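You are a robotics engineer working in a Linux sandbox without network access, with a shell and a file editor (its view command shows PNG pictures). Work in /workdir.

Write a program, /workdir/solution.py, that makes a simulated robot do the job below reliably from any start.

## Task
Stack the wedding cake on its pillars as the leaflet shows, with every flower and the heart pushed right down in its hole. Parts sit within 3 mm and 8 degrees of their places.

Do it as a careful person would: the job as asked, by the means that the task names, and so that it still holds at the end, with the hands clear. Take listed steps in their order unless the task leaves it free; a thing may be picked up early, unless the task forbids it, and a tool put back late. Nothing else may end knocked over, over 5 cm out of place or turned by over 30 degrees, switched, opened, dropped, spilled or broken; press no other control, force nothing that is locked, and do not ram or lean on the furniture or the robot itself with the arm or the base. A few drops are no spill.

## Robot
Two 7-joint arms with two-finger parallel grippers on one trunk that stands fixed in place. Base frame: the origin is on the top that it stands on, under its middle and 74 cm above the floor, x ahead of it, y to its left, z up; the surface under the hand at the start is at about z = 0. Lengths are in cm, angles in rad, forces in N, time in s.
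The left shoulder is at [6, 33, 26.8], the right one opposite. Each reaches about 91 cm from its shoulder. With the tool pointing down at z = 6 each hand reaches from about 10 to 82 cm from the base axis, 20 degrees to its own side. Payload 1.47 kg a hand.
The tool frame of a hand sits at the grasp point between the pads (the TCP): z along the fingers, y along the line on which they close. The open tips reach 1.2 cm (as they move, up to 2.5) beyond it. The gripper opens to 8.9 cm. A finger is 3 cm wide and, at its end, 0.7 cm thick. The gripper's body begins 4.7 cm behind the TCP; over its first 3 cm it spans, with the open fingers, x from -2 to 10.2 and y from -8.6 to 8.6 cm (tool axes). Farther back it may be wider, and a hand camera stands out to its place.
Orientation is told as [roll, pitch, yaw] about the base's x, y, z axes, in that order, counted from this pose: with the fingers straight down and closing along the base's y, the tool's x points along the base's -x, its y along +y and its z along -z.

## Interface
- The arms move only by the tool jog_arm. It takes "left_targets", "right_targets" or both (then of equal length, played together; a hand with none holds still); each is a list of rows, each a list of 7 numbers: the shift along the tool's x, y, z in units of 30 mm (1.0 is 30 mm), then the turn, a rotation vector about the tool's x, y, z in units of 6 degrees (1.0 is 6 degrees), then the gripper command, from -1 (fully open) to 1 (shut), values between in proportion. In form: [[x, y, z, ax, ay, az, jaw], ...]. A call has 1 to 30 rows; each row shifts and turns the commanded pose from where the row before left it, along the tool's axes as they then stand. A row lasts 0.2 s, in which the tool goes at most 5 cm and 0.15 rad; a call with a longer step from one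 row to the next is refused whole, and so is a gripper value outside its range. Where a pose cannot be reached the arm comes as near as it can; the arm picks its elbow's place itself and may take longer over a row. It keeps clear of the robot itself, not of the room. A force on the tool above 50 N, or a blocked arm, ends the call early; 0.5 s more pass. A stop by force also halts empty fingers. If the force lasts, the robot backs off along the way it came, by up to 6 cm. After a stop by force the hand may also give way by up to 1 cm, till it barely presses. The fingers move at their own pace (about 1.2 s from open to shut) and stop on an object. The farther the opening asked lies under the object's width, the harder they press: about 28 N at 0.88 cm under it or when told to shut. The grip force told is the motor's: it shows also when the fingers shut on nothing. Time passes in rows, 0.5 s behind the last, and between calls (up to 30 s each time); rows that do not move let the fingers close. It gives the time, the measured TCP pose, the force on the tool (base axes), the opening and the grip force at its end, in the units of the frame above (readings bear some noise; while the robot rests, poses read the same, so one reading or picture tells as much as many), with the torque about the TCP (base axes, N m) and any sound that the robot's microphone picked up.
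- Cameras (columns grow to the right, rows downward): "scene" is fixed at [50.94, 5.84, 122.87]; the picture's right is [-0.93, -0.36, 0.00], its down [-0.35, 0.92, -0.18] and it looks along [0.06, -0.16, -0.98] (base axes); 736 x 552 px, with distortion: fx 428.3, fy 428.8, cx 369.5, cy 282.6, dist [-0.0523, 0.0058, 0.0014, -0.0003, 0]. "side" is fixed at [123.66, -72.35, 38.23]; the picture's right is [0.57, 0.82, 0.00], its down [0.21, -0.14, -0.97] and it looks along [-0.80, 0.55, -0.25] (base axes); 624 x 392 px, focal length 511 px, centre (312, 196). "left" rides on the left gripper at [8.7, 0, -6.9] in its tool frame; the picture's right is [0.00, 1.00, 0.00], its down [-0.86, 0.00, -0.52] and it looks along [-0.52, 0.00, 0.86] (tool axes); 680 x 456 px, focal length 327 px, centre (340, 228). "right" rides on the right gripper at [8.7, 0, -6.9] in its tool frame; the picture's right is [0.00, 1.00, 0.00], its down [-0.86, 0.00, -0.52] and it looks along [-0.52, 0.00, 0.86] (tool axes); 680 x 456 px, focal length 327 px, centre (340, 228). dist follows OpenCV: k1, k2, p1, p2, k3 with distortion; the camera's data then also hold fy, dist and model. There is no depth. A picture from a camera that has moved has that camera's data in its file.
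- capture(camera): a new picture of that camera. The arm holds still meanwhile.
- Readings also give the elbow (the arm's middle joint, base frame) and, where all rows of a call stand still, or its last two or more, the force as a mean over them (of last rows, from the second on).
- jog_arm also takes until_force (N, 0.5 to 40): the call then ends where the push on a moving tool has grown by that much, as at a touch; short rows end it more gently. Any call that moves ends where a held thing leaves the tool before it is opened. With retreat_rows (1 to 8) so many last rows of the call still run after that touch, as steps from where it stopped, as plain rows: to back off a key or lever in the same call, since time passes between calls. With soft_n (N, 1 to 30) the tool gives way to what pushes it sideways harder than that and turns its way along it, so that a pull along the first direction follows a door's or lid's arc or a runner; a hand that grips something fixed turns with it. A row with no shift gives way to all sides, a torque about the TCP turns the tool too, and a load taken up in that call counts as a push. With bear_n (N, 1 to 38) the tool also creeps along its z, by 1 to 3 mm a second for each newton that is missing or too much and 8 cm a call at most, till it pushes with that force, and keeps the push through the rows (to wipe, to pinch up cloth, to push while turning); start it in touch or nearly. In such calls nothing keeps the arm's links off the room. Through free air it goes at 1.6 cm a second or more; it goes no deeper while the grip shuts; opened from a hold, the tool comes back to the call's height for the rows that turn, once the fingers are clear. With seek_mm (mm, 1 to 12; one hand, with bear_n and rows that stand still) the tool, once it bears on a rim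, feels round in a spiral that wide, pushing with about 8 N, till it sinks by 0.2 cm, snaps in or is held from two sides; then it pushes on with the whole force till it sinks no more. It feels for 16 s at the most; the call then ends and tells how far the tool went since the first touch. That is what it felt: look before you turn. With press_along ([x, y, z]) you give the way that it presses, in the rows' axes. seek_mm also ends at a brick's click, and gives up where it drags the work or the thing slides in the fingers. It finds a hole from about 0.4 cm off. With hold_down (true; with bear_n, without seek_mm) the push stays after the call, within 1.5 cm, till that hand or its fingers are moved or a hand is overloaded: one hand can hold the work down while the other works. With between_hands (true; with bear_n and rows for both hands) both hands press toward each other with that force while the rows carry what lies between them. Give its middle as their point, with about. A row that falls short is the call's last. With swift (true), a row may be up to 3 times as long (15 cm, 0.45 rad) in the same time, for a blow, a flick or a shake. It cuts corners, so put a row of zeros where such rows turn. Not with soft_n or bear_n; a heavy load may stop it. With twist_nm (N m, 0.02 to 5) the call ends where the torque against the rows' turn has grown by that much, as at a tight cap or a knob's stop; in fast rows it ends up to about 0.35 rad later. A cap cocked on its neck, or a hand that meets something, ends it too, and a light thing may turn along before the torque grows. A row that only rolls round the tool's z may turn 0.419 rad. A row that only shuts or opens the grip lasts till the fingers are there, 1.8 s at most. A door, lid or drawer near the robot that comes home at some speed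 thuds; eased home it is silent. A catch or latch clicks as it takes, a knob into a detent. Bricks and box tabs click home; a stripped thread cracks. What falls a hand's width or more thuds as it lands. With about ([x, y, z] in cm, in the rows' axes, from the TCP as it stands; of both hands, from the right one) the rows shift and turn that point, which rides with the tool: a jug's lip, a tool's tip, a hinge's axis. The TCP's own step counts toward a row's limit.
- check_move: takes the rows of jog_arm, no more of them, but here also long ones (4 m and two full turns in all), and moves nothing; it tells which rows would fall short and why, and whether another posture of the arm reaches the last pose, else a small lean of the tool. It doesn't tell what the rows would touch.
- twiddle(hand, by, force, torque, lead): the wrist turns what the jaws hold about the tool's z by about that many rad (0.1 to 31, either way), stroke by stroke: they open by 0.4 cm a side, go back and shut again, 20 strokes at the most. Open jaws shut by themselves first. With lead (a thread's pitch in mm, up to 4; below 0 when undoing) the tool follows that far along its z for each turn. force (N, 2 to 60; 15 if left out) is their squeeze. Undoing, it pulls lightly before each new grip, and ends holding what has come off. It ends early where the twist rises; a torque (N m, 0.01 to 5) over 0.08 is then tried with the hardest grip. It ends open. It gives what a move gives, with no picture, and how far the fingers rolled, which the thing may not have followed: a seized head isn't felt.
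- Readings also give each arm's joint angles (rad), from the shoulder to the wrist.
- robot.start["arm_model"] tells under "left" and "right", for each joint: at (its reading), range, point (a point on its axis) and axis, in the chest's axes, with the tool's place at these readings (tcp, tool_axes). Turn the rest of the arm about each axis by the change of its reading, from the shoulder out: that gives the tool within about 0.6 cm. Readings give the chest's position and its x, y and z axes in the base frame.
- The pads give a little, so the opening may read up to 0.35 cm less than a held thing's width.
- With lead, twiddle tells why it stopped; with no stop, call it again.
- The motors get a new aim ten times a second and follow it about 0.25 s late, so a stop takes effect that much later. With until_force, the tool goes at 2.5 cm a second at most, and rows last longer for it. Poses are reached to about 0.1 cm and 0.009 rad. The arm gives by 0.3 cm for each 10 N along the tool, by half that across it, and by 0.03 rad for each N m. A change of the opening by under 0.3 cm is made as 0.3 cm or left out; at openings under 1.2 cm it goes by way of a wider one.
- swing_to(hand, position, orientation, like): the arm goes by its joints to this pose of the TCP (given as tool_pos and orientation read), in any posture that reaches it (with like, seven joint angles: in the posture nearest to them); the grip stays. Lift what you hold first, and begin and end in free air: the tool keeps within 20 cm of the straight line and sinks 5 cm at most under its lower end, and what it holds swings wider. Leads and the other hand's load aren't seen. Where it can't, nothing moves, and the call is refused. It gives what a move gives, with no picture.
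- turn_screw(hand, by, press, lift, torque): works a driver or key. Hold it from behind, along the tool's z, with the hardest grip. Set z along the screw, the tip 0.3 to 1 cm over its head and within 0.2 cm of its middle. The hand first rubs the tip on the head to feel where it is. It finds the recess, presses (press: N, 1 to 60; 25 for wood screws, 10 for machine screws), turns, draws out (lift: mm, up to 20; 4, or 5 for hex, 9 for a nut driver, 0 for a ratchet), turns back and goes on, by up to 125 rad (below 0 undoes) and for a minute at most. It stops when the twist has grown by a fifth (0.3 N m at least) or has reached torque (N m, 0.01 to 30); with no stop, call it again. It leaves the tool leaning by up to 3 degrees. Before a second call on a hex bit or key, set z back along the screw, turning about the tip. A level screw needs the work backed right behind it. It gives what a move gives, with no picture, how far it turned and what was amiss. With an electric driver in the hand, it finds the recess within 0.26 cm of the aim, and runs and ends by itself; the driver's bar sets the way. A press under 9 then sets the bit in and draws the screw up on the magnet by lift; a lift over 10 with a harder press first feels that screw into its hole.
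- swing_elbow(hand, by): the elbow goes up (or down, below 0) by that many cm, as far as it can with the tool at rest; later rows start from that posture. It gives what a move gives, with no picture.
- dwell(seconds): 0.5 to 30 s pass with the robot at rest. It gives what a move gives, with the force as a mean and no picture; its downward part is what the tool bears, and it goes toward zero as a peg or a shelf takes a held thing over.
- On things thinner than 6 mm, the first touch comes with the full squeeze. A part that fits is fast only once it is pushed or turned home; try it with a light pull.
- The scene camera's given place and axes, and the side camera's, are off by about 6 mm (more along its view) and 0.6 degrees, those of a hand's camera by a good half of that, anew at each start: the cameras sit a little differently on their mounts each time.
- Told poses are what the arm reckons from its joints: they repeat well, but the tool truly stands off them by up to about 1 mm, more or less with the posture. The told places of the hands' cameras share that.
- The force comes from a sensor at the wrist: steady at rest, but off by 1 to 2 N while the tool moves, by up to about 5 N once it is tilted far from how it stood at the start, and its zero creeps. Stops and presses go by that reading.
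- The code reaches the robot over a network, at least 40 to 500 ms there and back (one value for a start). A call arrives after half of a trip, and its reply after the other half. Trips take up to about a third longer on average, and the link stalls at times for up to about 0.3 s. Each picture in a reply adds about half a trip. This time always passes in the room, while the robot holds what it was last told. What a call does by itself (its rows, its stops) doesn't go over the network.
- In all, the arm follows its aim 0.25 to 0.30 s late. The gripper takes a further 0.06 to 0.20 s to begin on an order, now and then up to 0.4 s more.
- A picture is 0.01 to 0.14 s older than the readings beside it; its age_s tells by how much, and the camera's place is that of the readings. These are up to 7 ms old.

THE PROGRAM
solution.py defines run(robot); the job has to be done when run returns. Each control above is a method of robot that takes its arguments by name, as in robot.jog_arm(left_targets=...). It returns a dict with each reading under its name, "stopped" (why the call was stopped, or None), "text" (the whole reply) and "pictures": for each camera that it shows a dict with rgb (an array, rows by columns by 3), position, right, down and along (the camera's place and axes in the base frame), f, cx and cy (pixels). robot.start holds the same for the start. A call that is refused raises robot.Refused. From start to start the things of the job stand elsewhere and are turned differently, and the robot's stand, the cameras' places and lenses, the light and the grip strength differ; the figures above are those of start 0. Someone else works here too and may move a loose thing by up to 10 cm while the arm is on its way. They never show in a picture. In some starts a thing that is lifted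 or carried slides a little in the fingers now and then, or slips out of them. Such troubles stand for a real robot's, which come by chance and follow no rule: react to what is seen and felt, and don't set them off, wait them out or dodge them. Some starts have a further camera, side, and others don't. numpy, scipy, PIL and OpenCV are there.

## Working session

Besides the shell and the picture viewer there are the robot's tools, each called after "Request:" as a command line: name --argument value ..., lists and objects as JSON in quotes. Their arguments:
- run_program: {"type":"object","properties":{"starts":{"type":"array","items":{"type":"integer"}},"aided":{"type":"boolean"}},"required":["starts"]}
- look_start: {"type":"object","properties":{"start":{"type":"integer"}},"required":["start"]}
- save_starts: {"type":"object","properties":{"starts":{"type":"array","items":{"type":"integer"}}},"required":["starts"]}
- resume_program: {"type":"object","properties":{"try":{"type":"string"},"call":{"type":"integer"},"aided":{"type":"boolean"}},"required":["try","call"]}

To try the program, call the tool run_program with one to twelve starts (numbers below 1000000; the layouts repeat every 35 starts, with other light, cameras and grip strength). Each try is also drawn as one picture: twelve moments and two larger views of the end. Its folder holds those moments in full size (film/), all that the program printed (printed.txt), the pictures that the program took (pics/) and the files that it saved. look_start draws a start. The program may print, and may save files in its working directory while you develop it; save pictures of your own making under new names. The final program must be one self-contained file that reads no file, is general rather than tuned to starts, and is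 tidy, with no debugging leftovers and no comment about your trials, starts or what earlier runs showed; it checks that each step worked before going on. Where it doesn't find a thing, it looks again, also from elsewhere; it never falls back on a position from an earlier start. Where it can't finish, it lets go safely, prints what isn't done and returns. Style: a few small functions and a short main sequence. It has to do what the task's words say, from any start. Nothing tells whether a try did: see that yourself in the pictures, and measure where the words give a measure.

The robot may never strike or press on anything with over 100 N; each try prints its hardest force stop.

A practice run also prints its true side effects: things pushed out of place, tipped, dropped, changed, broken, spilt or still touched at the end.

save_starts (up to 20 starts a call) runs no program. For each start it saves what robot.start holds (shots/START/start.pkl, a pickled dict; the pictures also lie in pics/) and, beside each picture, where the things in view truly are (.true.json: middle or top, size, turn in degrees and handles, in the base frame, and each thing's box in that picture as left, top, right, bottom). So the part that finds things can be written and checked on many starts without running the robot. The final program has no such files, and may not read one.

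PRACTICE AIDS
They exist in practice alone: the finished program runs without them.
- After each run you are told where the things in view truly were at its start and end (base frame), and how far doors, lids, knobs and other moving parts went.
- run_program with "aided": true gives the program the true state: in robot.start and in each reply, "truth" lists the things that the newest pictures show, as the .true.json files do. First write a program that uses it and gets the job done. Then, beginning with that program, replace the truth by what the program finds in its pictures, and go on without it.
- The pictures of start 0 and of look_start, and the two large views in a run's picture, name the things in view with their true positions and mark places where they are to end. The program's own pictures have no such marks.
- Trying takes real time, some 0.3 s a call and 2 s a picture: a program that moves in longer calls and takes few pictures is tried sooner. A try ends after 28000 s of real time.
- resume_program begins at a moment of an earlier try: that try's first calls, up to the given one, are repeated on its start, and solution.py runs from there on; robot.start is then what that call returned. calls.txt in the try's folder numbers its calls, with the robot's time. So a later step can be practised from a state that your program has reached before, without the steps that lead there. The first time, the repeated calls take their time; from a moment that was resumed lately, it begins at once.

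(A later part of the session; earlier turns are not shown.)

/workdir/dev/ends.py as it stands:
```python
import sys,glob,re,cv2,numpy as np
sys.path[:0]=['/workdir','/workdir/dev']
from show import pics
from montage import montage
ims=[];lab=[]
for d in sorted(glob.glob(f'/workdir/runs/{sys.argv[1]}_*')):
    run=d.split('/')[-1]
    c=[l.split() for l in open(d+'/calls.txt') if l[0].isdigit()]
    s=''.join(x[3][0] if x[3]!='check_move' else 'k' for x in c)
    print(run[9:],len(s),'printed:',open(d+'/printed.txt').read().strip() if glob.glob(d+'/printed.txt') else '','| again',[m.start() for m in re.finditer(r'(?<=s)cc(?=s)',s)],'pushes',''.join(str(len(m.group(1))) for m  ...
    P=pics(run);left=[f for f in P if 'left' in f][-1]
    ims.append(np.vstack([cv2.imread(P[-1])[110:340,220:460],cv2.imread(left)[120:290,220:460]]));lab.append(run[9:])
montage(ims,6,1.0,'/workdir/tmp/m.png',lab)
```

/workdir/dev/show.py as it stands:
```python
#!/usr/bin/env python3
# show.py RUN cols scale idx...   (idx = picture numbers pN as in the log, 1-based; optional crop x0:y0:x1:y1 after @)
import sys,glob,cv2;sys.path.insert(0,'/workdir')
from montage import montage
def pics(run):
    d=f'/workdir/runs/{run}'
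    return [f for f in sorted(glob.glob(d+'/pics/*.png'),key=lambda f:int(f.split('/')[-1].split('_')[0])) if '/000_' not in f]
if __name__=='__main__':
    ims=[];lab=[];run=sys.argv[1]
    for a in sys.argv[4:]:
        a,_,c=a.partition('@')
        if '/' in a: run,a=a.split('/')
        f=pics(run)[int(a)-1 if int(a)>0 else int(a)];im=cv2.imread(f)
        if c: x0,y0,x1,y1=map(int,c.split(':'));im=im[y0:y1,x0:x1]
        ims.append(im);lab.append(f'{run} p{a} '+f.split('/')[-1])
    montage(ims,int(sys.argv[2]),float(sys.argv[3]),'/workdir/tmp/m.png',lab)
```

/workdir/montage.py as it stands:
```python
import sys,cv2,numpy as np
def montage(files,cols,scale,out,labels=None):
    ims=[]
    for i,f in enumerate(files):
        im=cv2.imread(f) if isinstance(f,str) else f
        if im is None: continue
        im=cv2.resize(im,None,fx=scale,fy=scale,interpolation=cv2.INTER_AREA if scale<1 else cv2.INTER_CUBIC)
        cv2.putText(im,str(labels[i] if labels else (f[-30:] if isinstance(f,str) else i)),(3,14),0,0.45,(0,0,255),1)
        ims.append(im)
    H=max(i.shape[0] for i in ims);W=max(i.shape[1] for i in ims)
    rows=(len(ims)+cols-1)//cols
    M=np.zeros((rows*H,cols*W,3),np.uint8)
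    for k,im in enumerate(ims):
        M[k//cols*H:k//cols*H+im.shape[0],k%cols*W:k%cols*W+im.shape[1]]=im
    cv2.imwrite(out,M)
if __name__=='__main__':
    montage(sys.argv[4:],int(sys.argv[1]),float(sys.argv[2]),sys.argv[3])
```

```bash
cd /workdir && sed -n 1101,1400p solution.py; echo ...; tail -45 solution.py
```

```text
    """How ill each grasp suits what follows: putting the part in, or else laying it down for a better one."""
    kind, (at, _, bite), standing = part.kind, grip_place(part), part.axis[2] < -0.8
    sine, cosine = np.sin(np.radians(slant)), np.cos(np.radians(slant))
    if part.axis[2] > 0.5:
        costs = np.abs(np.abs(slant) - 116) / 20 + np.where(offset * sine < 0, 0, np.inf)
    else:
        covered = (at + share * bite * cosine + 1.5 * np.abs(sine) - offset * sine + kind.sink - kind.length).clip(0)
        unseen, useless = (slant < -18) & (slant > (-84 if kind in FLOWERS else -52)), (slant < -98) | (slant > 34)
        costs = np.abs(slant) / (80 if kind in FLOWERS and not standing else 10) + 2 * unseen + 3.5 * useless + covered
        costs = np.select([skew == 0, offset * sine > 0.4], [costs, np.abs(slant) / 80 + 7], np.inf)
    return costs + np.abs(offset) * (2.5 if standing else 0.5) + 3 * (1 - share)


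def grasps(part):
    """Tool positions, rotations and costs for taking a part."""
    (at, width, bite), (roll, slant, offset, share, skew) = grip_place(part), grasp_options(part)
    across = unit(part.face - part.axis * (part.face @ part.axis) if part.axis[2] < -0.8 else np.cross(part.axis, UP + 0.02 * X))
    lengthwise = np.transpose([np.cross(across, part.axis), across, part.axis])
    rotations = turn(UP, skew) @ turn(part.axis, roll) @ lengthwise @ turn(Y, -slant)
    positions = part.along(at) - np.einsum("nij,nj->ni", rotations, np.c_[offset, 0 * offset, tip_reach(width) - share * bite])
    unhandy = 3 * np.abs(rotations[:, 2, 1]) + np.abs(wrap(bearing(rotations[:, :, 1]) - 270)) / 360
    usable = (positions[:, 2] > lowest(rotations, hand_balls(width + SLACK)) + 0.2) & (rotations[:, 2, 2] < -0.2)
    return positions[usable], rotations[usable], (grasp_costs(part, slant, offset, share, skew) + unhandy)[usable]


def pick(world, arm, part, solids):
    """Takes a part and lifts it clear, unless it is no longer there."""
    kind, (at, width, _) = part.kind, grip_place(part)
    positions, rotations, costs = grasps(part)
    costs += 4 * sum(np.einsum("nij,ij->n", rotations, failed) > 2.85 for failed in arm.failed_grasps)
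    best, q = arm.choose(positions, rotations, costs, ENTRY, width + SLACK, solids)
    arm.failed_grasps.append(rotations[best])
    arm.fingers(width + SLACK)
    arm.travel(positions[best] + ENTRY * UP, rotations[best], q)
    view = world.capture(arm.name)
    if not view.has(part):
        raise Trouble(f"a {kind.name} is not where it was")
    if arm.jog(positions[best], rotations[best], until_force=5) and arm.pose[0][2] > positions[best][2] + 0.3:
        arm.rise(ENTRY)
        raise Trouble(f"the hand met something above a {kind.name}")
    arm.fingers(width - (0.7 if kind in FLOWERS else 1.2))
    if not max(arm.asked, 0) + 0.25 < arm.gap < width + 0.6:
        arm.let_go(ENTRY)
        raise Trouble(f"the fingers did not get hold of a {kind.name}")
    position, rotation = arm.pose
    arm.load = part.moved(-rotation.T @ position, rotation.T)
    arm.load.tip[1] -= arm.load.along(at)[1]
    arm.failed_grasps.clear()


def take(world, arm, kind):
    """Gets a part of this kind into the hand: one that lies about, or else one from the rack."""
    rack = world.rack
    if world.missing(kind):
        part = find(world, arm, kind)
        pick(world, arm, part, arm.obstacles(part))
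        world.loose.remove(part)
    else:
        slot = min(rack.filled.intersection(rack.slots_for(kind)))
        part = rack.part(slot)
        pick(world, arm, part, [piece for piece in arm.obstacles() if piece not in part.solids()])
        rack.filled.remove(slot)
    arm.rise(5.3)


def free_places(world, arm):
    """Handy places with room around them, between things that are known to stand on the table."""
    known = [holder.hole(slot)[:2] for holder in world.holders for slot in range(len(holder.slots))] + [arm.shoulder[:2]]
    places = np.transpose(grid(range(10, 80, 3), world.tiers[0].base[1] - np.arange(6, 50, 3), [0]))
    places = places[Delaunay(known).find_simplex(places[:, :2]) >= 0]
    room = clearance(places[:, None] + 2 * UP, 0, world.solids()[1:])
    return places[np.argsort(np.abs(norm(places - arm.shoulder) - 55) / 4 - room.clip(None, 7.5))[:5]]


def lay_down(world, arm):
    """Puts the held part on its side at a free place; if the grip does not allow that, on its head."""
    load, places = arm.load, free_places(world, arm)
    place, yaw, tilt = grid(range(len(places)), range(0, 360, 30), range(-72, 29, 4))
    rotations = tool(yaw, tilt)
    axes, rest = rotations @ load.axis, lowest(rotations, load.balls())
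    height = np.maximum(rest, lowest(rotations, hand_balls(arm.gap))) + 0.15
    positions = places[place.astype(int)] - (rotations @ load.head) * [1, 1, 0] + np.outer(height, UP)
    inward = np.abs(wrap(bearing(axes) - arm.facing(positions)))
    on_side, on_head = (axes[:, 2] < 0.26) & (axes[:, 2] > -0.5), axes[:, 2] > 0.998
    costs = np.select([on_side, on_head], [6 * np.abs(axes[:, 2] + 0.1) + (inward / 90) ** 2, 8], np.inf)
    costs += height - rest + place / 4
    best, q = arm.choose(positions, rotations, costs, ENTRY, arm.gap + SLACK, arm.obstacles(), wanted=2)
    arm.travel(positions[best] + ENTRY * UP, rotations[best], q)
    arm.jog(positions[best] - 0.6 * on_head[best] * UP, rotations[best], 0.5, until_force=3)
    world.loose.append(load.moved(*arm.pose))
    arm.let_go(ENTRY + 1)


def upright(load, yaws):
    """Tool rotations that point the load straight down."""
    return turn(UP, yaws) @ Rotation.align_vectors([-UP], [TOOL_DOWN @ load.axis])[0].as_matrix() @ TOOL_DOWN


def free_length(arm):
    """How deep the held part can go into a tier before the fingers come down on it; a hand that lies level stays higher."""
    load, fingers = arm.load, hand_balls(arm.gap)
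    rotation = upright(load, 0)
    below_fingers = -(rotation @ load.tip)[2] - lowest(rotation, fingers[fingers[:, 2] > -3])
    return min(load.kind.sink, below_fingers - 0.2, np.inf if load.axis[2] > 0.5 else 4.3)


def hover_over(arm, seat):
    """Brings the held part upright over its hole; gives the tool's yaw."""
    load, kind, depth = arm.load, seat.kind, free_length(arm)
    yaws, costs = np.arange(0, 360, 15.0), 0
    if kind is HEART:
        yaws = bearing(seat.face) - bearing(upright(load, 0) @ load.face) + np.arange(0, 360, 60.0)
        costs = np.tile([0, 2, 2], 2)
    rotations = upright(load, yaws)
    positions = seat.tip + (kind.sink - depth) * UP - rotations @ load.tip
    back = depth + (1.6 if kind.shank < 0.5 else 3.8)
    costs = costs + np.abs(wrap(yaws - 180)) / 180 + (wrap(yaws, 180) / 50) ** 2
    best, q = arm.choose(positions, rotations, costs, back, arm.gap + SLACK, arm.obstacles())
    arm.travel(positions[best] + back * UP, rotations[best], q)
    return yaws[best]


def watch(world, hole, twist=0):
    """Sets the left camera to see a hole, and what hangs over it, from the side if there is a way."""
    with suppress(Trouble):
        world.left.aim_camera(hole + 2 * UP, 27, twist - 90, 22, hole)


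def worth(part, views):
    """How well two views fix a part's tip: they should see it from different sides, and past its head."""
    asides = np.array([np.cross(part.tip - part.head, unit(part.tip - view.frame[0])) for view in views])
    return norm(np.cross(*unit(asides))) * (1 if norm(asides).min() > part.kind.width / 2 + 0.35 else 0.3)


def sight_load(world, arm, hole):
    """The pose of the held part in the hand, from two pictures that are each lined up on the hole below it."""
    position, rotation = arm.pose
    part, views, pair = arm.load.moved(position, rotation), [], None
    for camera, twist in ((arm.name, 0), ("left", 0), ("left", -55), ("left", 55)):
        if twist:
            watch(world, hole, twist)
        view = world.capture(camera)
        in_sight = view.shows(np.array([hole, part.tip])).all() and not world.hides(hole, view.frame[0])
        if in_sight and view.line_up(hole, part.kind.hole):
            views.append(view)
        pair = max(combinations(views, 2), key=lambda two: worth(part, two), default=None)
        if pair and worth(part, pair) > 0.38:
            break
    if not pair or worth(part, pair) < 0.2:
        raise Trouble(f"the hole for a {part.kind.name} is not in sight")
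    fit = refit(part, list(pair), 1.5)
    return fit.moved(-rotation.T @ position, rotation.T)


def push_in(arm, hole, yaw):
    """Feeds the held part into its hole, and draws it out again if it sticks; gives how deep it is in."""
    kind, rotation, free, above = arm.load.kind, upright(arm.load, yaw), free_length(arm), arm.pose[0][2]
    at_mouth = hole - rotation @ arm.load.tip
    arm.jog(at_mouth + (0.5 if kind in FLOWERS else 1.0) * UP, rotation)
    for force in (3, 6, 10):
        arm.jog(at_mouth - (free + 0.5 * (free == kind.sink)) * UP, rotation, step=0.45, until_force=force)
        depth = at_mouth[2] - arm.pose[0][2]
        if depth > free - 0.15 or depth < 0.2 or (force > 3 and depth < 1):
            break
    if depth < 0.5 * kind.sink:
        arm.rise(above - arm.pose[0][2])
    return depth


def press(arm, seat, above):
    """Pushes a part right down with the shut fingers; tells whether it is felt to be there."""
    top = seat.along(0) + tip_reach(0.3) * UP
    yaws = np.arange(0, 360, 30.0)
    rotations, solids = tool(yaws), [piece for piece in arm.obstacles() if piece not in seat.solids()]
    costs = np.abs(wrap(yaws - bearing(arm.pose[1][:, 1]) + 90)) / 90
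    best, q = arm.choose(np.tile(top, (len(yaws), 1)), rotations, costs, above, 0.3, solids)
    arm.fingers(0.3)
    arm.travel(top + above * UP, rotations[best], q)
    for force in (4, 10):
        arm.jog(top - 0.6 * UP, rotations[best], step=0.4, until_force=force)
        proud = arm.pose[0][2] - top[2]
        if proud < 0.15:
            break
    arm.rise(above - proud)
    return abs(proud) < 0.3


def tip_free(arm):
    """Whether the held part can go in so far that it stands when it is let go."""
    return free_length(arm) > 0.55 * arm.load.kind.sink


def well_held(arm):
    """Whether the part can be put in as it is held: the hand not below it, its tip free and in the camera's view."""
    axis = arm.load.axis
    return axis[2] > -0.17 and axis[0] < 0.57 and abs(axis[1]) < 0.3 and tip_free(arm)


def insert(world, arm, tier, slot):
    """Puts the held part into its hole, right down, unless its tip is seen not to be free."""
    seat, hole = tier.part(slot), tier.hole(slot)
    for twist in (0, 20, -20, 20, 0):
        watch(world, hole, twist)
        yaw = hover_over(arm, seat)
        expected, arm.load = arm.load, sight_load(world, arm, hole)
        if not tip_free(arm):
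            return
        if norm(arm.load.tip - expected.tip) < 0.6 and (depth := push_in(arm, hole, yaw)) >= 0.5 * seat.kind.sink:
            break
    else:
        raise Trouble(f"a {seat.kind.name} does not go into its hole")
    arm.let_go(ENTRY)
    tier.filled.add(slot)
    seen = world.capture(arm.name).has(seat)
    if not (seen and abs(depth - seat.kind.sink) < 0.18 or press(arm, seat, max(seat.kind.sink - depth, 0) + 2)):
        tier.filled.remove(slot)
        raise Trouble(f"a {seat.kind.name} is not right down in its hole")


def take_stock(world, arm, tier, kind, twist):
    """After a mishap, sees anew where the rack and the tier stand and what is in their holes."""
    if arm.load and arm.load.axis[2] < 0.9:
        lay_down(world, arm)
    taken, empty = remeasure(world, world.rack, arm, twist)
    world.rack.filled = (world.rack.filled | taken) - empty
    _, empty = remeasure(world, tier, arm, twist)
    tier.filled -= empty
    for slot in set(tier.slots_for(kind)) - tier.filled - empty:
        if not arm.load and world.missing(kind) and press(arm, tier.part(slot), kind.sink + 1):
            tier.filled.add(slot)


def fill(world, tier, kind):
    """Sets all parts of a kind into a tier, beginning farthest from the watching left hand."""
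    arm, mishaps, unsure = world.right, 0, False
    for _ in range(30):
        slots = sorted(set(tier.slots_for(kind)) - tier.filled, key=lambda slot: tier.hole(slot)[1])
        if not slots:
            return
        try:
            if unsure:
                take_stock(world, arm, tier, kind, 40 * (mishaps % 3 - 1))
            elif not arm.load:
                take(world, arm, kind)
            elif well_held(arm):
                insert(world, arm, tier, slots[0])
            else:
                lay_down(world, arm)
            unsure = False
        except Trouble as trouble:
            mishaps, unsure = mishaps + 1, True
            if mishaps > MISHAPS:
                raise
    raise Trouble(f"a {kind.name} cannot be taken so that it goes in")


def decorate(world, tier):
    """Sets in a tier's flowers, then its pillars or the heart, and sees from above that none is missing."""
    for _ in range(3):
        for kind in dict.fromkeys(kind for kind, _, _ in tier.slots):
            fill(world, tier, kind)
        _, empty = remeasure(world, tier, world.right)
        if not empty:
            return
        tier.filled -= empty
    raise Trouble(f"the parts do not stay in the {tier.name}")


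# ---------------------------------------------------------------- tiers

CRADLE_GAP = 5.0
HAND_RISE = 9           # how far above the plate the hands begin and end
SQUEEZE = -0.5          # how far inside its rim the fingers aim while they carry it
WIDE, WIDER = 0.5, 0.9  # how far outside its rim their tips come down and go up
OVERPASS = 4.7          # how far above the pillars a tier is carried, so that the fingers under it clear them

Hold = namedtuple("Hold", "cost side offset rotation hook postures")


def cradle(plate, tilt, lean):
    """The pose of a hand at the +x side of a plate with its slanted fingers under the rim, and how far they hook under."""
    rotation, balls = turn(X, lean) @ tool(180 * (tilt > 0), tilt), hand_balls(CRADLE_GAP)
    rest = tip_reach(CRADLE_GAP) - 1.7 - abs(lean) / 50
    edges = np.array([[-1.55 * np.sign(tilt), side * CRADLE_GAP / 2, rest] for side in (-1, 1)]) @ rotation.T
    edges += np.outer((edges[:, 2].mean() - edges[:, 2]) / rotation[2, 2], rotation[:, 2])
    chord = edges[1] - edges[0]
    outward = unit(np.cross(chord, UP)) * np.sign(chord[1])
    position, square = outward * np.sqrt(plate ** 2 - chord @ chord / 4) - edges.mean(0), turn(UP, -bearing(outward))
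    centres = position + balls[:, :3] @ rotation.T
    return square @ position, square @ rotation, (plate + balls[:, 3] - norm(centres[:, :2]))[centres[:, 2] < 0].max()


def hand_poses(hold, station, out, rise=0):
    """The poses of one or many holds, with the tier at a station (x, y, z, turn) and the fingers `out` from its rim."""
    spin, outward = turn(UP, station[3]), np.asarray(out + hold.hook * (out > 0))[..., None] * heading(hold.side)
    return station[:3] + rise * UP + (hold.offset + outward) @ spin.T, spin @ hold.rotation


def carry_path(start, goal, spin):
    """The stations of a tier on its way up, across and down."""
...
        elif norm(tier.base - goal) < 1.6:
            tier.base = (tier.base + goal) / 2    # with pegs on the pillars' rims it leans, so its top is farthest off
    raise Trouble(f"the {tier.name} cannot be set on its pillars")


# ---------------------------------------------------------------- the job

def report(world, trouble):
    print(f"Stopped: {trouble}.")
    for tier in world.tiers:
        lacking = [kind.name for slot, (kind, _, _) in enumerate(tier.slots) if slot not in tier.filled]
        if tier is not world.tiers[0] and not tier.seated:
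            print(f"Not done: the {tier.name} is not on its pillars.")
        if lacking:
            print(f"Not done: the {tier.name} lacks {', '.join(lacking)}.")


def clear_hands(world):
    """Puts down what is held, at a free place or else straight below, and takes both hands away."""
    with suppress(Trouble):
        if world.right.load:
            lay_down(world, world.right)
    with suppress(Trouble):
        if world.right.load:
            world.right.jog(world.right.pose[0] * [1, 1, 0], step=1, until_force=3)
            world.right.let_go(ENTRY)
    for arm in (world.right, world.left):
        with suppress(Trouble):
            arm.lift()
            arm.park()


def run(robot):
    world = World(robot)
    bottom, middle, top = world.tiers
    try:
        survey(world)
        decorate(world, bottom)
        stack(world, middle, bottom)
        decorate(world, middle)
        stack(world, top, middle)
        decorate(world, top)
    except Exception as trouble:    # whatever it is, the hands must end clear
        report(world, trouble)
    clear_hands(world)
```

```bash
cd /workdir && python3 - <<'EOF'
import glob,re,random,os
used={int(re.search(r'start(\d+)',d).group(1)) for d in glob.glob('runs/*_start*')}|{int(x) for x in os.listdir('shots') if x.isdigit()}
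for L in (18,10,21,29,18,10):
    while True:
        n=35*random.randrange(1000,28000)+L
        if n not in used: break
    print(n,L)
print([n for n in (411950,319001,872738,783174,677337,657494,124165,502762,959517,484675,227286,176607,624678,793225,609162,37791,67546,605163) if n in used])
EOF
cmp solution.py tmp/release_045.py
```

```text
338293 18
422040 10
670551 21
757779 29
55703 18
122230 10
[]
```

Request:
run_program --starts '[342458,338293,422040,670551,757779,411950,319001,872738,783174,677337,657494,124165]'

```text
start 342458: the program ran to its end; ended at 645 s after 387 calls; force stops 0; side effects: none; picture: runs/045_start342458/film.png
truly, at the start (base frame, cm): bottom cake tier middle [43.6, -10.9, 4.4], turned 135.0 degrees; large sugar rose middle [65.9, -40.2, 3.6], turned 135.0 degrees; large sugar rose middle [61.7, -35.9, 3.6], turned 135.0 degrees; large sugar rose middle [57.4, -31.7, 3.6], turned 135.0 degrees; long cake pillar middle [61.9, -44.1, 7.4], turned 135.0 degrees; long cake pillar middle [57.7, -39.9, 7.4], turned 135.0 degrees; long cake pillar middle [53.5, -35.6, 7.4], turned 135.0 degrees; middle cake tier middle [19.2, 2.6, 7.0], turned 136.0 degrees; small sugar rose middle [69.9, -36.2, 3.4], turned 135.0 degrees; small sugar rose middle [65.6, -32.0, 3.4], turned 135.0 degrees; small sugar rose middle [61.4, -27.7, 3.4], turned 135.0 degrees; short cake pillar middle [57.1, -23.5, 6.6], turned 135.0 degrees; short cake pillar middle [53.2, -27.4, 6.6], turned 135.0 degrees; short cake pillar middle [49.2, -31.4, 6.6], turned 135.0 degrees; top cake tier middle [21.2, 22.8, 6.7], turned 136.0 degrees; yellow sugar daisy middle [79.5, -23.7, 2.0], turned 136.0 degrees
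truly, at the end (base frame, cm): bottom cake tier middle [43.6, -10.9, 4.4], turned 135.0 degrees; large sugar rose middle [48.9, -5.6, 8.7], turned 136.0 degrees; large sugar rose middle [36.3, -9.0, 8.7], turned 136.0 degrees; large sugar rose middle [45.5, -18.1, 8.7], turned 136.0 degrees; long cake pillar middle [42.0, -5.1, 7.7], turned 135.0 degrees; long cake pillar middle [49.4, -12.4, 7.8], turned 136.0 degrees; long cake pillar middle [39.3, -15.1, 7.7], turned 136.0 degrees; middle cake tier middle [43.5, -10.8, 17.3], turned 135.0 degrees; small sugar rose middle [47.2, -7.1, 21.0], turned 136.0 degrees; small sugar rose middle [38.6, -9.5, 21.0], turned 135.0 degrees; small sugar rose middle [44.9, -15.8, 21.0], turned 136.0 degrees; short cake pillar middle [42.4, -6.6, 20.4], turned 150.0 degrees; short cake pillar middle [47.6, -11.9, 20.4], turned 150.0 degrees; short cake pillar middle [40.5, -13.8, 20.4], turned 149.0 degrees; top cake tier middle [43.5, -10.8, 28.8], turned 135.0 degrees; yellow sugar daisy middle [44.3, -13.8, 32.0], turned 110.0 degrees

start 338293: the program ran to its end; ended at 646 s after 380 calls; force stops 0; side effects: none; picture: runs/045_start338293/film.png
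truly, at the start (base frame, cm): bottom cake tier middle [43.6, -10.9, 4.4], turned 135.0 degrees; large sugar rose middle [65.9, -40.2, 3.6], turned 135.0 degrees; large sugar rose middle [61.7, -35.9, 3.6], turned 135.0 degrees; large sugar rose middle [57.4, -31.7, 3.6], turned 135.0 degrees; long cake pillar middle [61.9, -44.1, 7.4], turned 135.0 degrees; long cake pillar middle [57.7, -39.9, 7.4], turned 135.0 degrees; long cake pillar middle [53.5, -35.6, 7.4], turned 135.0 degrees; middle cake tier middle [19.2, 2.6, 7.0], turned 136.0 degrees; small sugar rose middle [69.9, -36.2, 3.4], turned 135.0 degrees; small sugar rose middle [65.6, -32.0, 3.4], turned 135.0 degrees; small sugar rose middle [61.4, -27.7, 3.4], turned 135.0 degrees; short cake pillar middle [57.1, -23.5, 6.6], turned 135.0 degrees; short cake pillar middle [53.2, -27.4, 6.6], turned 135.0 degrees; short cake pillar middle [49.2, -31.4, 6.6], turned 135.0 degrees; top cake tier middle [21.2, 22.8, 6.7], turned 136.0 degrees; yellow sugar daisy middle [79.5, -23.7, 2.0], turned 136.0 degrees
truly, at the end (base frame, cm): bottom cake tier middle [43.6, -10.9, 4.4], turned 135.0 degrees; large sugar rose middle [48.9, -5.5, 8.7], turned 136.0 degrees; large sugar rose middle [36.3, -8.9, 8.7], turned 137.0 degrees; large sugar rose middle [45.6, -18.1, 8.7], turned 136.0 degrees; long cake pillar middle [42.0, -5.1, 7.7], turned 134.0 degrees; long cake pillar middle [49.4, -12.4, 7.7], turned 134.0 degrees; long cake pillar middle [39.3, -15.1, 7.7], turned 134.0 degrees; middle cake tier middle [43.6, -10.8, 17.3], turned 135.0 degrees; small sugar rose middle [47.2, -7.1, 21.0], turned 137.0 degrees; small sugar rose middle [38.5, -9.5, 21.0], turned 136.0 degrees; small sugar rose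 middle [44.9, -15.8, 21.0], turned 136.0 degrees; short cake pillar middle [42.4, -6.6, 20.4], turned 133.0 degrees; short cake pillar middle [47.7, -11.9, 20.4], turned 150.0 degrees; short cake pillar middle [40.5, -13.8, 20.4], turned 150.0 degrees; top cake tier middle [43.5, -10.8, 28.8], turned 135.0 degrees; yellow sugar daisy middle [44.3, -13.8, 32.0], turned -40.0 degrees

start 422040: the program ran to its end; ended at 627 s after 375 calls; force stops 0; side effects: none; picture: runs/045_start422040/film.png
truly, at the start (base frame, cm): bottom cake tier middle [43.9, -11.8, 4.4], turned 134.0 degrees; large sugar rose middle [65.9, -40.2, 3.6], turned 135.0 degrees; large sugar rose middle [61.7, -35.9, 3.6], turned 135.0 degrees; large sugar rose middle [57.4, -31.7, 3.6], turned 135.0 degrees; long cake pillar middle [61.9, -44.1, 7.4], turned 135.0 degrees; long cake pillar middle [57.7, -39.9, 7.4], turned 135.0 degrees; long cake pillar middle [53.5, -35.6, 7.4], turned 135.0 degrees; middle cake tier middle [20.7, 2.7, 7.0], turned 136.0 degrees; small sugar rose middle [69.9, -36.2, 3.4], turned 135.0 degrees; small sugar rose middle [65.6, -32.0, 3.4], turned 135.0 degrees; small sugar rose middle [61.4, -27.7, 3.4], turned 135.0 degrees; short cake pillar middle [57.1, -23.5, 6.6], turned 135.0 degrees; short cake pillar middle [53.2, -27.4, 6.6], turned 135.0 degrees; short cake pillar middle [49.2, -31.4, 6.6], turned 135.0 degrees; top cake tier middle [22.8, 22.9, 6.7], turned 136.0 degrees; yellow sugar daisy middle [79.0, -27.4, 0.8], turned 20.0 degrees
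truly, at the end (base frame, cm): bottom cake tier middle [43.9, -11.8, 4.4], turned 134.0 degrees; large sugar rose middle [49.3, -6.5, 8.7], turned 138.0 degrees; large sugar rose middle [36.7, -9.7, 8.7], turned 137.0 degrees; large sugar rose middle [45.8, -19.0, 8.7], turned 136.0 degrees; long cake pillar middle [42.4, -5.9, 7.7], turned 135.0 degrees; long cake pillar middle [49.7, -13.4, 7.7], turned 134.0 degrees; long cake pillar middle [39.6, -16.0, 7.7], turned 135.0 degrees; middle cake tier middle [43.9, -11.7, 17.3], turned 135.0 degrees; small sugar rose middle [47.6, -8.1, 21.0], turned 140.0 degrees; small sugar rose middle [38.9, -10.3, 21.0], turned 136.0 degrees; small sugar rose middle [45.2, -16.7, 21.0], turned 137.0 degrees; short cake pillar middle [42.7, -7.5, 20.4], turned 150.0 degrees; short cake pillar middle [48.0, -12.8, 20.4], turned 150.0 degrees; short cake pillar middle [40.8, -14.7, 20.4], turned 149.0 degrees; top cake tier middle [43.8, -11.7, 28.8], turned 135.0 degrees; yellow sugar daisy middle [44.7, -14.7, 32.0], turned -17.0 degrees

start 670551: the program ran to its end; ended at 668 s after 388 calls; force stops 0; side effects: none; picture: runs/045_start670551/film.png
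truly, at the start (base frame, cm): bottom cake tier middle [35.4, -9.8, 4.4], turned 136.0 degrees; large sugar rose middle [62.4, -36.6, 3.6], turned 135.0 degrees; large sugar rose middle [58.1, -32.4, 3.6], turned 135.0 degrees; large sugar rose middle [53.9, -28.1, 3.6], turned 135.0 degrees; long cake pillar middle [58.4, -40.6, 7.4], turned 135.0 degrees; long cake pillar middle [54.2, -36.3, 7.4], turned 135.0 degrees; long cake pillar middle [49.9, -32.1, 7.4], turned 135.0 degrees; middle cake tier middle [16.6, 6.9, 7.0], turned 136.0 degrees; small sugar rose middle [66.3, -32.7, 3.4], turned 135.0 degrees; small sugar rose middle [62.1, -28.4, 3.4], turned 135.0 degrees; small sugar rose middle [57.8, -24.2, 3.4], turned 135.0 degrees; short cake pillar middle [53.6, -19.9, 6.6], turned 135.0 degrees; short cake pillar middle [49.6, -23.9, 6.6], turned 135.0 degrees; short cake pillar middle [45.7, -27.9, 6.6], turned 135.0 degrees; top cake tier middle [19.6, 26.7, 6.7], turned 134.0 degrees; yellow sugar daisy middle [57.2, -10.7, 2.0], turned 59.0 degrees
truly, at the end (base frame, cm): bottom cake tier middle [35.4, -9.8, 4.4], turned 136.0 degrees; large sugar rose middle [40.6, -4.4, 8.7], turned 135.0 degrees; large sugar rose middle [28.1, -7.9, 8.7], turned 135.0 degrees; large sugar rose middle [37.4, -17.0, 8.7], turned 135.0 degrees; long cake pillar middle [33.7, -4.0, 7.7], turned 135.0 degrees; long cake pillar middle [41.2, -11.2, 7.7], turned 136.0 degrees; long cake pillar middle [31.2, -14.1, 7.7], turned 135.0 degrees; middle cake tier middle [35.4, -9.7, 17.3], turned 136.0 degrees; small sugar rose middle [39.0, -5.9, 21.0], turned 137.0 degrees; small sugar rose middle [30.3, -8.5, 21.0], turned 135.0 degrees; small sugar rose middle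 [36.8, -14.7, 21.0], turned 142.0 degrees; short cake pillar middle [34.1, -5.6, 20.4], turned 144.0 degrees; short cake pillar middle [39.5, -10.8, 20.4], turned 149.0 degrees; short cake pillar middle [32.4, -12.8, 20.4], turned 104.0 degrees; top cake tier middle [35.4, -9.7, 28.8], turned 136.0 degrees; yellow sugar daisy middle [32.3, -8.9, 32.0], turned -15.0 degrees

start 757779: the program ran to its end; ended at 621 s after 371 calls; force stops 0; side effects: none; picture: runs/045_start757779/film.png
truly, at the start (base frame, cm): bottom cake tier middle [44.7, -9.9, 4.4], turned 137.0 degrees; large sugar rose middle [65.9, -40.2, 3.6], turned 135.0 degrees; large sugar rose middle [61.7, -35.9, 3.6], turned 135.0 degrees; large sugar rose middle [57.4, -31.7, 3.6], turned 135.0 degrees; long cake pillar middle [61.9, -44.1, 7.4], turned 135.0 degrees; long cake pillar middle [57.7, -39.9, 7.4], turned 135.0 degrees; long cake pillar middle [53.5, -35.6, 7.4], turned 135.0 degrees; middle cake tier middle [19.0, 4.0, 7.0], turned 139.0 degrees; small sugar rose middle [69.9, -36.2, 3.4], turned 135.0 degrees; small sugar rose middle [65.6, -32.0, 3.4], turned 135.0 degrees; small sugar rose middle [61.4, -27.7, 3.4], turned 135.0 degrees; short cake pillar middle [57.1, -23.5, 6.6], turned 135.0 degrees; short cake pillar middle [53.2, -27.4, 6.6], turned 135.0 degrees; short cake pillar middle [49.2, -31.4, 6.6], turned 135.0 degrees; top cake tier middle [19.9, 24.3, 6.7], turned 139.0 degrees; yellow sugar daisy middle [73.8, -32.2, 3.2], turned 135.0 degrees
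truly, at the end (base frame, cm): bottom cake tier middle [44.7, -9.9, 4.4], turned 137.0 degrees; large sugar rose middle [49.8, -4.4, 8.7], turned 136.0 degrees; large sugar rose middle [37.5, -8.2, 8.7], turned 136.0 degrees; large sugar rose middle [47.0, -17.0, 8.7], turned 135.0 degrees; long cake pillar middle [43.0, -4.2, 7.7], turned 135.0 degrees; long cake pillar middle [50.6, -11.2, 7.7], turned 134.0 degrees; long cake pillar middle [40.7, -14.3, 7.7], turned 135.0 degrees; middle cake tier middle [44.7, -9.8, 17.3], turned 137.0 degrees; small sugar rose middle [48.3, -6.0, 21.0], turned 136.0 degrees; small sugar rose middle [39.7, -8.7, 21.0], turned 135.0 degrees; small sugar rose middle [46.2, -14.8, 21.0], turned 136.0 degrees; short cake pillar middle [43.4, -5.7, 20.4], turned 149.0 degrees; short cake pillar middle [48.9, -10.8, 20.4], turned 151.0 degrees; short cake pillar middle [41.8, -13.0, 20.4], turned 150.0 degrees; top cake tier middle [44.7, -9.9, 28.8], turned 138.0 degrees; yellow sugar daisy middle [46.8, -7.6, 32.0], turned 135.0 degrees

start 411950: the program ran to its end; ended at 593 s after 348 calls; force stops 0; side effects: none; picture: runs/045_start411950/film.png
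truly, at the start (base frame, cm): bottom cake tier middle [47.6, -6.6, 4.4], turned 138.0 degrees; large sugar rose middle [69.4, -36.6, 3.6], turned 135.0 degrees; large sugar rose middle [65.2, -32.4, 3.6], turned 135.0 degrees; large sugar rose middle [61.0, -28.1, 3.6], turned 135.0 degrees; long cake pillar middle [65.5, -40.6, 7.4], turned 135.0 degrees; long cake pillar middle [61.2, -36.3, 7.4], turned 135.0 degrees; long cake pillar middle [57.0, -32.1, 7.4], turned 135.0 degrees; middle cake tier middle [24.1, 8.0, 7.0], turned 142.0 degrees; small sugar rose middle [73.4, -32.7, 3.4], turned 135.0 degrees; small sugar rose middle [69.2, -28.4, 3.4], turned 135.0 degrees; small sugar rose middle [64.9, -24.2, 3.4], turned 135.0 degrees; short cake pillar middle [60.7, -19.9, 6.6], turned 135.0 degrees; short cake pillar middle [56.7, -23.9, 6.6], turned 135.0 degrees; short cake pillar middle [52.7, -27.9, 6.6], turned 135.0 degrees; top cake tier middle [24.3, 28.3, 6.7], turned 142.0 degrees; yellow sugar daisy middle [77.4, -28.7, 3.2], turned 135.0 degrees
truly, at the end (base frame, cm): bottom cake tier middle [47.6, -6.6, 4.4], turned 137.0 degrees; large sugar rose middle [52.7, -1.1, 8.7], turned 135.0 degrees; large sugar rose middle [40.3, -5.0, 8.7], turned 135.0 degrees; large sugar rose middle [49.8, -13.8, 8.7], turned 135.0 degrees; long cake pillar middle [45.8, -0.9, 7.7], turned 134.0 degrees; long cake pillar middle [53.5, -8.0, 7.7], turned 130.0 degrees; long cake pillar middle [43.5, -11.0, 7.7], turned 134.0 degrees; middle cake tier middle [47.6, -6.6, 17.3], turned 138.0 degrees; small sugar rose middle [51.1, -2.8, 21.0], turned 144.0 degrees; small sugar rose middle [42.5, -5.5, 21.0], turned 135.0 degrees; small sugar rose middle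 [49.2, -11.5, 21.0], turned 136.0 degrees; short cake pillar middle [46.3, -2.5, 20.4], turned 151.0 degrees; short cake pillar middle [51.8, -7.5, 20.4], turned 150.0 degrees; short cake pillar middle [44.8, -9.8, 20.4], turned 151.0 degrees; top cake tier middle [47.6, -6.6, 28.8], turned 138.0 degrees; yellow sugar daisy middle [49.7, -4.2, 32.0], turned 135.0 degrees

start 319001: the program ran to its end; ended at 699 s after 406 calls; force stops 0; side effects: none; picture: runs/045_start319001/film.png
truly, at the start (base frame, cm): bottom cake tier middle [44.7, -7.3, 4.4], turned 137.0 degrees; large sugar rose middle [69.4, -36.6, 3.6], turned 135.0 degrees; large sugar rose middle [65.2, -32.4, 3.6], turned 135.0 degrees; large sugar rose middle [61.0, -28.1, 3.6], turned 135.0 degrees; long cake pillar middle [65.5, -40.6, 7.4], turned 135.0 degrees; long cake pillar middle [61.2, -36.3, 7.4], turned 135.0 degrees; long cake pillar middle [57.0, -32.1, 7.4], turned 135.0 degrees; middle cake tier middle [22.9, 5.6, 7.0], turned 139.0 degrees; small sugar rose middle [72.6, -7.8, 2.2], turned 3.0 degrees; small sugar rose middle [69.2, -28.4, 3.4], turned 135.0 degrees; small sugar rose middle [64.9, -24.2, 3.4], turned 135.0 degrees; short cake pillar middle [60.7, -19.9, 6.6], turned 135.0 degrees; short cake pillar middle [56.7, -23.9, 6.6], turned 135.0 degrees; short cake pillar middle [52.8, -27.9, 6.6], turned 135.0 degrees; top cake tier middle [24.0, 25.9, 6.7], turned 139.0 degrees; yellow sugar daisy middle [77.4, -28.7, 3.2], turned 135.0 degrees
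truly, at the end (base frame, cm): bottom cake tier middle [44.7, -7.3, 4.4], turned 137.0 degrees; large sugar rose middle [49.9, -1.8, 8.7], turned 136.0 degrees; large sugar rose middle [37.4, -5.5, 8.7], turned 136.0 degrees; large sugar rose middle [46.9, -14.4, 8.7], turned 136.0 degrees; long cake pillar middle [43.0, -1.5, 7.7], turned 135.0 degrees; long cake pillar middle [50.6, -8.6, 7.7], turned 136.0 degrees; long cake pillar middle [40.6, -11.7, 7.7], turned 135.0 degrees; middle cake tier middle [44.8, -7.2, 17.3], turned 137.0 degrees; small sugar rose middle [46.3, -12.3, 21.0], turned 151.0 degrees; small sugar rose middle [48.4, -3.5, 21.0], turned 145.0 degrees; small sugar rose middle [39.8, -6.1, 21.0], turned 138.0 degrees; short cake pillar middle [43.5, -3.2, 20.4], turned 150.0 degrees; short cake pillar middle [49.0, -8.3, 20.4], turned 151.0 degrees; short cake pillar middle [41.8, -10.4, 20.4], turned 151.0 degrees; top cake tier middle [44.8, -7.3, 28.8], turned 137.0 degrees; yellow sugar daisy middle [46.9, -5.0, 32.0], turned 137.0 degrees

start 872738: the program ran to its end; ended at 614 s after 362 calls; force stops 0; side effects: none; picture: runs/045_start872738/film.png
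truly, at the start (base frame, cm): bottom cake tier middle [47.8, -5.7, 4.4], turned 131.0 degrees; large sugar rose middle [69.4, -36.6, 3.6], turned 135.0 degrees; large sugar rose middle [65.2, -32.4, 3.6], turned 135.0 degrees; large sugar rose middle [61.0, -28.1, 3.6], turned 135.0 degrees; long cake pillar middle [65.5, -40.6, 7.4], turned 135.0 degrees; long cake pillar middle [61.2, -36.3, 7.4], turned 135.0 degrees; long cake pillar middle [57.0, -32.1, 7.4], turned 135.0 degrees; middle cake tier middle [23.3, 7.3, 7.0], turned 134.0 degrees; small sugar rose middle [73.4, -32.7, 3.4], turned 135.0 degrees; small sugar rose middle [69.2, -28.4, 3.4], turned 135.0 degrees; small sugar rose middle [64.9, -24.2, 3.4], turned 135.0 degrees; short cake pillar middle [60.7, -19.9, 6.6], turned 135.0 degrees; short cake pillar middle [56.7, -23.9, 6.6], turned 135.0 degrees; short cake pillar middle [52.8, -27.9, 6.6], turned 135.0 degrees; top cake tier middle [26.1, 27.4, 6.7], turned 134.0 degrees; yellow sugar daisy middle [77.4, -28.7, 3.2], turned 135.0 degrees
truly, at the end (base frame, cm): bottom cake tier middle [47.8, -5.7, 4.4], turned 131.0 degrees; large sugar rose middle [53.5, -0.9, 8.7], turned 136.0 degrees; large sugar rose middle [40.7, -3.3, 8.7], turned 136.0 degrees; large sugar rose middle [49.2, -13.1, 8.7], turned 136.0 degrees; long cake pillar middle [46.7, 0.2, 7.7], turned 135.0 degrees; long cake pillar middle [53.4, -7.7, 7.7], turned 135.0 degrees; long cake pillar middle [43.2, -9.6, 7.7], turned 135.0 degrees; middle cake tier middle [47.8, -5.7, 17.3], turned 131.0 degrees; small sugar rose middle [51.8, -2.3, 21.0], turned 136.0 degrees; small sugar rose middle [42.9, -4.0, 21.0], turned 143.0 degrees; small sugar rose middle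 [48.8, -10.9, 21.0], turned 136.0 degrees; short cake pillar middle [47.0, -1.5, 20.4], turned 135.0 degrees; short cake pillar middle [51.9, -7.2, 20.4], turned 165.0 degrees; short cake pillar middle [44.5, -8.5, 20.4], turned 135.0 degrees; top cake tier middle [47.8, -5.7, 28.8], turned 131.0 degrees; yellow sugar daisy middle [50.1, -3.7, 32.0], turned 136.0 degrees

start 783174: the program ran to its end; ended at 551 s after 345 calls; force stops 0; side effects: none; picture: runs/045_start783174/film.png
truly, at the start (base frame, cm): bottom cake tier middle [45.1, -8.4, 4.4], turned 128.0 degrees; large sugar rose middle [69.4, -36.6, 3.6], turned 135.0 degrees; large sugar rose middle [65.2, -32.4, 3.6], turned 135.0 degrees; large sugar rose middle [61.0, -28.1, 3.6], turned 135.0 degrees; long cake pillar middle [65.5, -40.6, 7.4], turned 135.0 degrees; long cake pillar middle [61.2, -36.3, 7.4], turned 135.0 degrees; long cake pillar middle [57.0, -32.1, 7.4], turned 135.0 degrees; middle cake tier middle [22.4, 7.6, 7.0], turned 138.0 degrees; small sugar rose middle [73.4, -32.7, 3.4], turned 135.0 degrees; small sugar rose middle [69.2, -28.4, 3.4], turned 135.0 degrees; small sugar rose middle [64.9, -24.2, 3.4], turned 135.0 degrees; short cake pillar middle [60.7, -19.9, 6.6], turned 135.0 degrees; short cake pillar middle [56.7, -23.9, 6.6], turned 135.0 degrees; short cake pillar middle [52.7, -27.9, 6.6], turned 135.0 degrees; top cake tier middle [23.9, 27.9, 6.7], turned 138.0 degrees; yellow sugar daisy middle [77.4, -28.7, 3.2], turned 135.0 degrees
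truly, at the end (base frame, cm): bottom cake tier middle [45.1, -8.4, 4.4], turned 128.0 degrees; large sugar rose middle [50.9, -3.8, 8.7], turned 136.0 degrees; large sugar rose middle [38.1, -5.7, 8.7], turned 137.0 degrees; large sugar rose middle [46.2, -15.8, 8.7], turned 136.0 degrees; long cake pillar middle [44.2, -2.5, 7.7], turned 136.0 degrees; long cake pillar middle [50.6, -10.6, 7.7], turned 136.0 degrees; long cake pillar middle [40.4, -12.2, 7.7], turned 137.0 degrees; middle cake tier middle [45.0, -8.4, 17.3], turned 128.0 degrees; small sugar rose middle [49.1, -5.2, 21.0], turned 136.0 degrees; small sugar rose middle [40.2, -6.5, 21.0], turned 136.0 degrees; small sugar rose middle [45.8, -13.5, 21.0], turned 136.0 degrees; short cake pillar middle [44.4, -4.1, 20.4], turned 136.0 degrees; short cake pillar middle [49.0, -9.9, 20.4], turned 135.0 degrees; short cake pillar middle [41.6, -11.1, 20.4], turned 136.0 degrees; top cake tier middle [45.1, -8.4, 28.8], turned 129.0 degrees; yellow sugar daisy middle [47.5, -6.4, 32.0], turned 135.0 degrees

start 677337: the program ran to its end; ended at 938 s after 449 calls; force stops 0; side effects: none; picture: runs/045_start677337/film.png
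truly, at the start (base frame, cm): bottom cake tier middle [46.9, -6.3, 4.4], turned 142.0 degrees; large sugar rose middle [69.4, -36.6, 3.6], turned 135.0 degrees; large sugar rose middle [65.2, -32.4, 3.6], turned 135.0 degrees; large sugar rose middle [61.0, -28.1, 3.6], turned 135.0 degrees; long cake pillar middle [65.5, -40.6, 7.4], turned 135.0 degrees; long cake pillar middle [61.2, -36.3, 7.4], turned 135.0 degrees; long cake pillar middle [57.0, -32.1, 7.4], turned 135.0 degrees; middle cake tier middle [20.4, 8.7, 7.0], turned 132.0 degrees; small sugar rose middle [69.9, -8.8, 2.2], turned -154.0 degrees; small sugar rose middle [69.2, -28.4, 3.4], turned 135.0 degrees; small sugar rose middle [64.9, -24.2, 3.4], turned 135.0 degrees; short cake pillar middle [60.7, -19.9, 6.6], turned 135.0 degrees; short cake pillar middle [56.7, -23.9, 6.6], turned 135.0 degrees; short cake pillar middle [52.7, -27.9, 6.6], turned 135.0 degrees; top cake tier middle [23.8, 28.7, 6.7], turned 132.0 degrees; yellow sugar daisy middle [81.4, -26.2, 0.8], turned -151.0 degrees
truly, at the end (base frame, cm): bottom cake tier middle [46.9, -6.3, 4.4], turned 142.0 degrees; large sugar rose middle [51.6, -0.4, 8.7], turned 137.0 degrees; large sugar rose middle [39.5, -5.1, 8.7], turned 137.0 degrees; large sugar rose middle [49.7, -13.3, 8.7], turned 136.0 degrees; long cake pillar middle [44.7, -0.7, 7.7], turned 135.0 degrees; long cake pillar middle [52.8, -7.1, 7.8], turned 137.0 degrees; long cake pillar middle [43.1, -11.0, 7.7], turned 135.0 degrees; middle cake tier middle [46.8, -6.2, 17.3], turned 142.0 degrees; small sugar rose middle [48.7, -11.0, 21.0], turned 35.0 degrees; small sugar rose middle [50.1, -2.2, 21.0], turned 135.0 degrees; small sugar rose middle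 [41.7, -5.5, 21.0], turned 135.0 degrees; short cake pillar middle [45.2, -2.2, 20.4], turned 151.0 degrees; short cake pillar middle [51.0, -6.8, 20.4], turned 150.0 degrees; short cake pillar middle [44.1, -9.6, 20.4], turned 104.0 degrees; top cake tier middle [46.8, -6.2, 28.8], turned 142.0 degrees; yellow sugar daisy middle [48.0, -9.0, 32.0], turned 142.0 degrees

start 657494: the program ran to its end; ended at 593 s after 370 calls; force stops 0; side effects: none; picture: runs/045_start657494/film.png
truly, at the start (base frame, cm): bottom cake tier middle [49.9, -5.1, 4.4], turned 136.0 degrees; large sugar rose middle [69.4, -36.6, 3.6], turned 135.0 degrees; large sugar rose middle [65.2, -32.4, 3.6], turned 135.0 degrees; large sugar rose middle [61.0, -28.1, 3.6], turned 135.0 degrees; long cake pillar middle [65.5, -40.6, 7.4], turned 135.0 degrees; long cake pillar middle [61.2, -36.3, 7.4], turned 135.0 degrees; long cake pillar middle [57.0, -32.1, 7.4], turned 135.0 degrees; middle cake tier middle [23.3, 8.3, 7.0], turned 138.0 degrees; small sugar rose middle [73.4, -32.7, 3.4], turned 135.0 degrees; small sugar rose middle [69.2, -28.4, 3.4], turned 135.0 degrees; small sugar rose middle [64.9, -24.2, 3.4], turned 135.0 degrees; short cake pillar middle [60.7, -19.9, 6.6], turned 135.0 degrees; short cake pillar middle [56.7, -23.9, 6.6], turned 135.0 degrees; short cake pillar middle [52.7, -27.9, 6.6], turned 135.0 degrees; top cake tier middle [24.6, 28.6, 6.7], turned 138.0 degrees; yellow sugar daisy middle [77.4, -28.7, 3.2], turned 135.0 degrees
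truly, at the end (base frame, cm): bottom cake tier middle [49.9, -5.1, 4.4], turned 136.0 degrees; large sugar rose middle [55.2, 0.3, 8.7], turned 137.0 degrees; large sugar rose middle [42.7, -3.3, 8.7], turned 136.0 degrees; large sugar rose middle [52.0, -12.3, 8.7], turned 136.0 degrees; long cake pillar middle [48.3, 0.7, 7.7], turned 135.0 degrees; long cake pillar middle [55.7, -6.6, 7.8], turned 135.0 degrees; long cake pillar middle [45.7, -9.4, 7.7], turned 136.0 degrees; middle cake tier middle [49.9, -5.1, 17.3], turned 136.0 degrees; small sugar rose middle [53.5, -1.4, 21.0], turned 136.0 degrees; small sugar rose middle [44.9, -3.8, 21.0], turned 136.0 degrees; small sugar rose middle [51.3, -10.1, 21.0], turned 135.0 degrees; short cake pillar middle [48.7, -0.9, 20.4], turned 151.0 degrees; short cake pillar middle [54.1, -6.1, 20.4], turned 151.0 degrees; short cake pillar middle [46.9, -8.2, 20.4], turned 151.0 degrees; top cake tier middle [49.8, -5.1, 28.8], turned 136.0 degrees; yellow sugar daisy middle [52.0, -2.9, 32.0], turned 136.0 degrees

start 124165: the program ran to its end; ended at 628 s after 345 calls; force stops 0; side effects: none; picture: runs/045_start124165/film.png
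truly, at the start (base frame, cm): bottom cake tier middle [48.5, -4.8, 4.4], turned -126.0 degrees; large sugar rose middle [69.4, -36.6, 3.6], turned 135.0 degrees; large sugar rose middle [65.2, -32.4, 3.6], turned 135.0 degrees; large sugar rose middle [61.0, -28.1, 3.6], turned 135.0 degrees; long cake pillar middle [65.5, -40.6, 7.4], turned 135.0 degrees; long cake pillar middle [61.2, -36.3, 7.4], turned 135.0 degrees; long cake pillar middle [57.0, -32.1, 7.4], turned 135.0 degrees; middle cake tier middle [22.7, 7.1, 7.0], turned 137.0 degrees; small sugar rose middle [73.4, -32.7, 3.4], turned 135.0 degrees; small sugar rose middle [69.2, -28.4, 3.4], turned 135.0 degrees; small sugar rose middle [64.9, -24.2, 3.4], turned 135.0 degrees; short cake pillar middle [60.7, -19.9, 6.6], turned 135.0 degrees; short cake pillar middle [56.7, -23.9, 6.6], turned 135.0 degrees; short cake pillar middle [52.7, -27.9, 6.6], turned 135.0 degrees; top cake tier middle [24.3, 27.3, 6.7], turned 137.0 degrees; yellow sugar daisy middle [77.4, -28.7, 3.2], turned 135.0 degrees
truly, at the end (base frame, cm): bottom cake tier middle [48.5, -4.8, 4.4], turned -126.0 degrees; large sugar rose middle [42.4, -0.4, 8.7], turned 136.0 degrees; large sugar rose middle [55.3, -1.8, 8.7], turned 138.0 degrees; large sugar rose middle [47.6, -12.3, 8.7], turned 135.0 degrees; long cake pillar middle [49.2, 1.2, 7.7], turned 135.0 degrees; long cake pillar middle [43.0, -7.2, 7.7], turned 135.0 degrees; long cake pillar middle [53.3, -8.4, 7.7], turned 134.0 degrees; middle cake tier middle [48.5, -4.7, 17.3], turned 114.0 degrees; small sugar rose middle [44.4, -1.7, 21.0], turned 135.0 degrees; small sugar rose middle [53.3, -2.6, 21.0], turned 135.0 degrees; small sugar rose middle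 [48.0, -9.9, 21.0], turned 135.0 degrees; short cake pillar middle [49.0, -0.4, 20.4], turned 134.0 degrees; short cake pillar middle [44.6, -6.4, 20.4], turned 134.0 degrees; short cake pillar middle [52.0, -7.2, 20.4], turned 134.0 degrees; top cake tier middle [48.6, -4.7, 28.8], turned -126.0 degrees; yellow sugar daisy middle [46.0, -3.0, 32.0], turned 135.0 degrees
```

```bash
cd /workdir && cmp solution.py tmp/release_045.py && echo same && ls -d runs/04[5-9]* && python3 dev/ends.py 045
```

```text
same
runs/045_start124165
runs/045_start319001
runs/045_start338293
runs/045_start342458
runs/045_start411950
runs/045_start422040
runs/045_start657494
runs/045_start670551
runs/045_start677337
runs/045_start757779
runs/045_start783174
runs/045_start872738
124165 345 printed:  | again [] pushes 4444454444444444
319001 404 printed:  | again [] pushes 44544434444444444
338293 379 printed:  | again [] pushes 4444444444444444
342458 386 printed:  | again [] pushes 4444444444444444
411950 348 printed:  | again [] pushes 4444644444444444
422040 375 printed:  | again [] pushes 4544444464444544
657494 370 printed:  | again [] pushes 4466444444444444
670551 387 printed:  | again [] pushes 4454444444444446
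677337 445 printed:  | again [] pushes 4466444444444444
757779 367 printed:  | again [227] pushes 444444444444444
783174 345 printed:  | again [] pushes 4444444444444444
872738 362 printed:  | again [] pushes 4454444444444444
```

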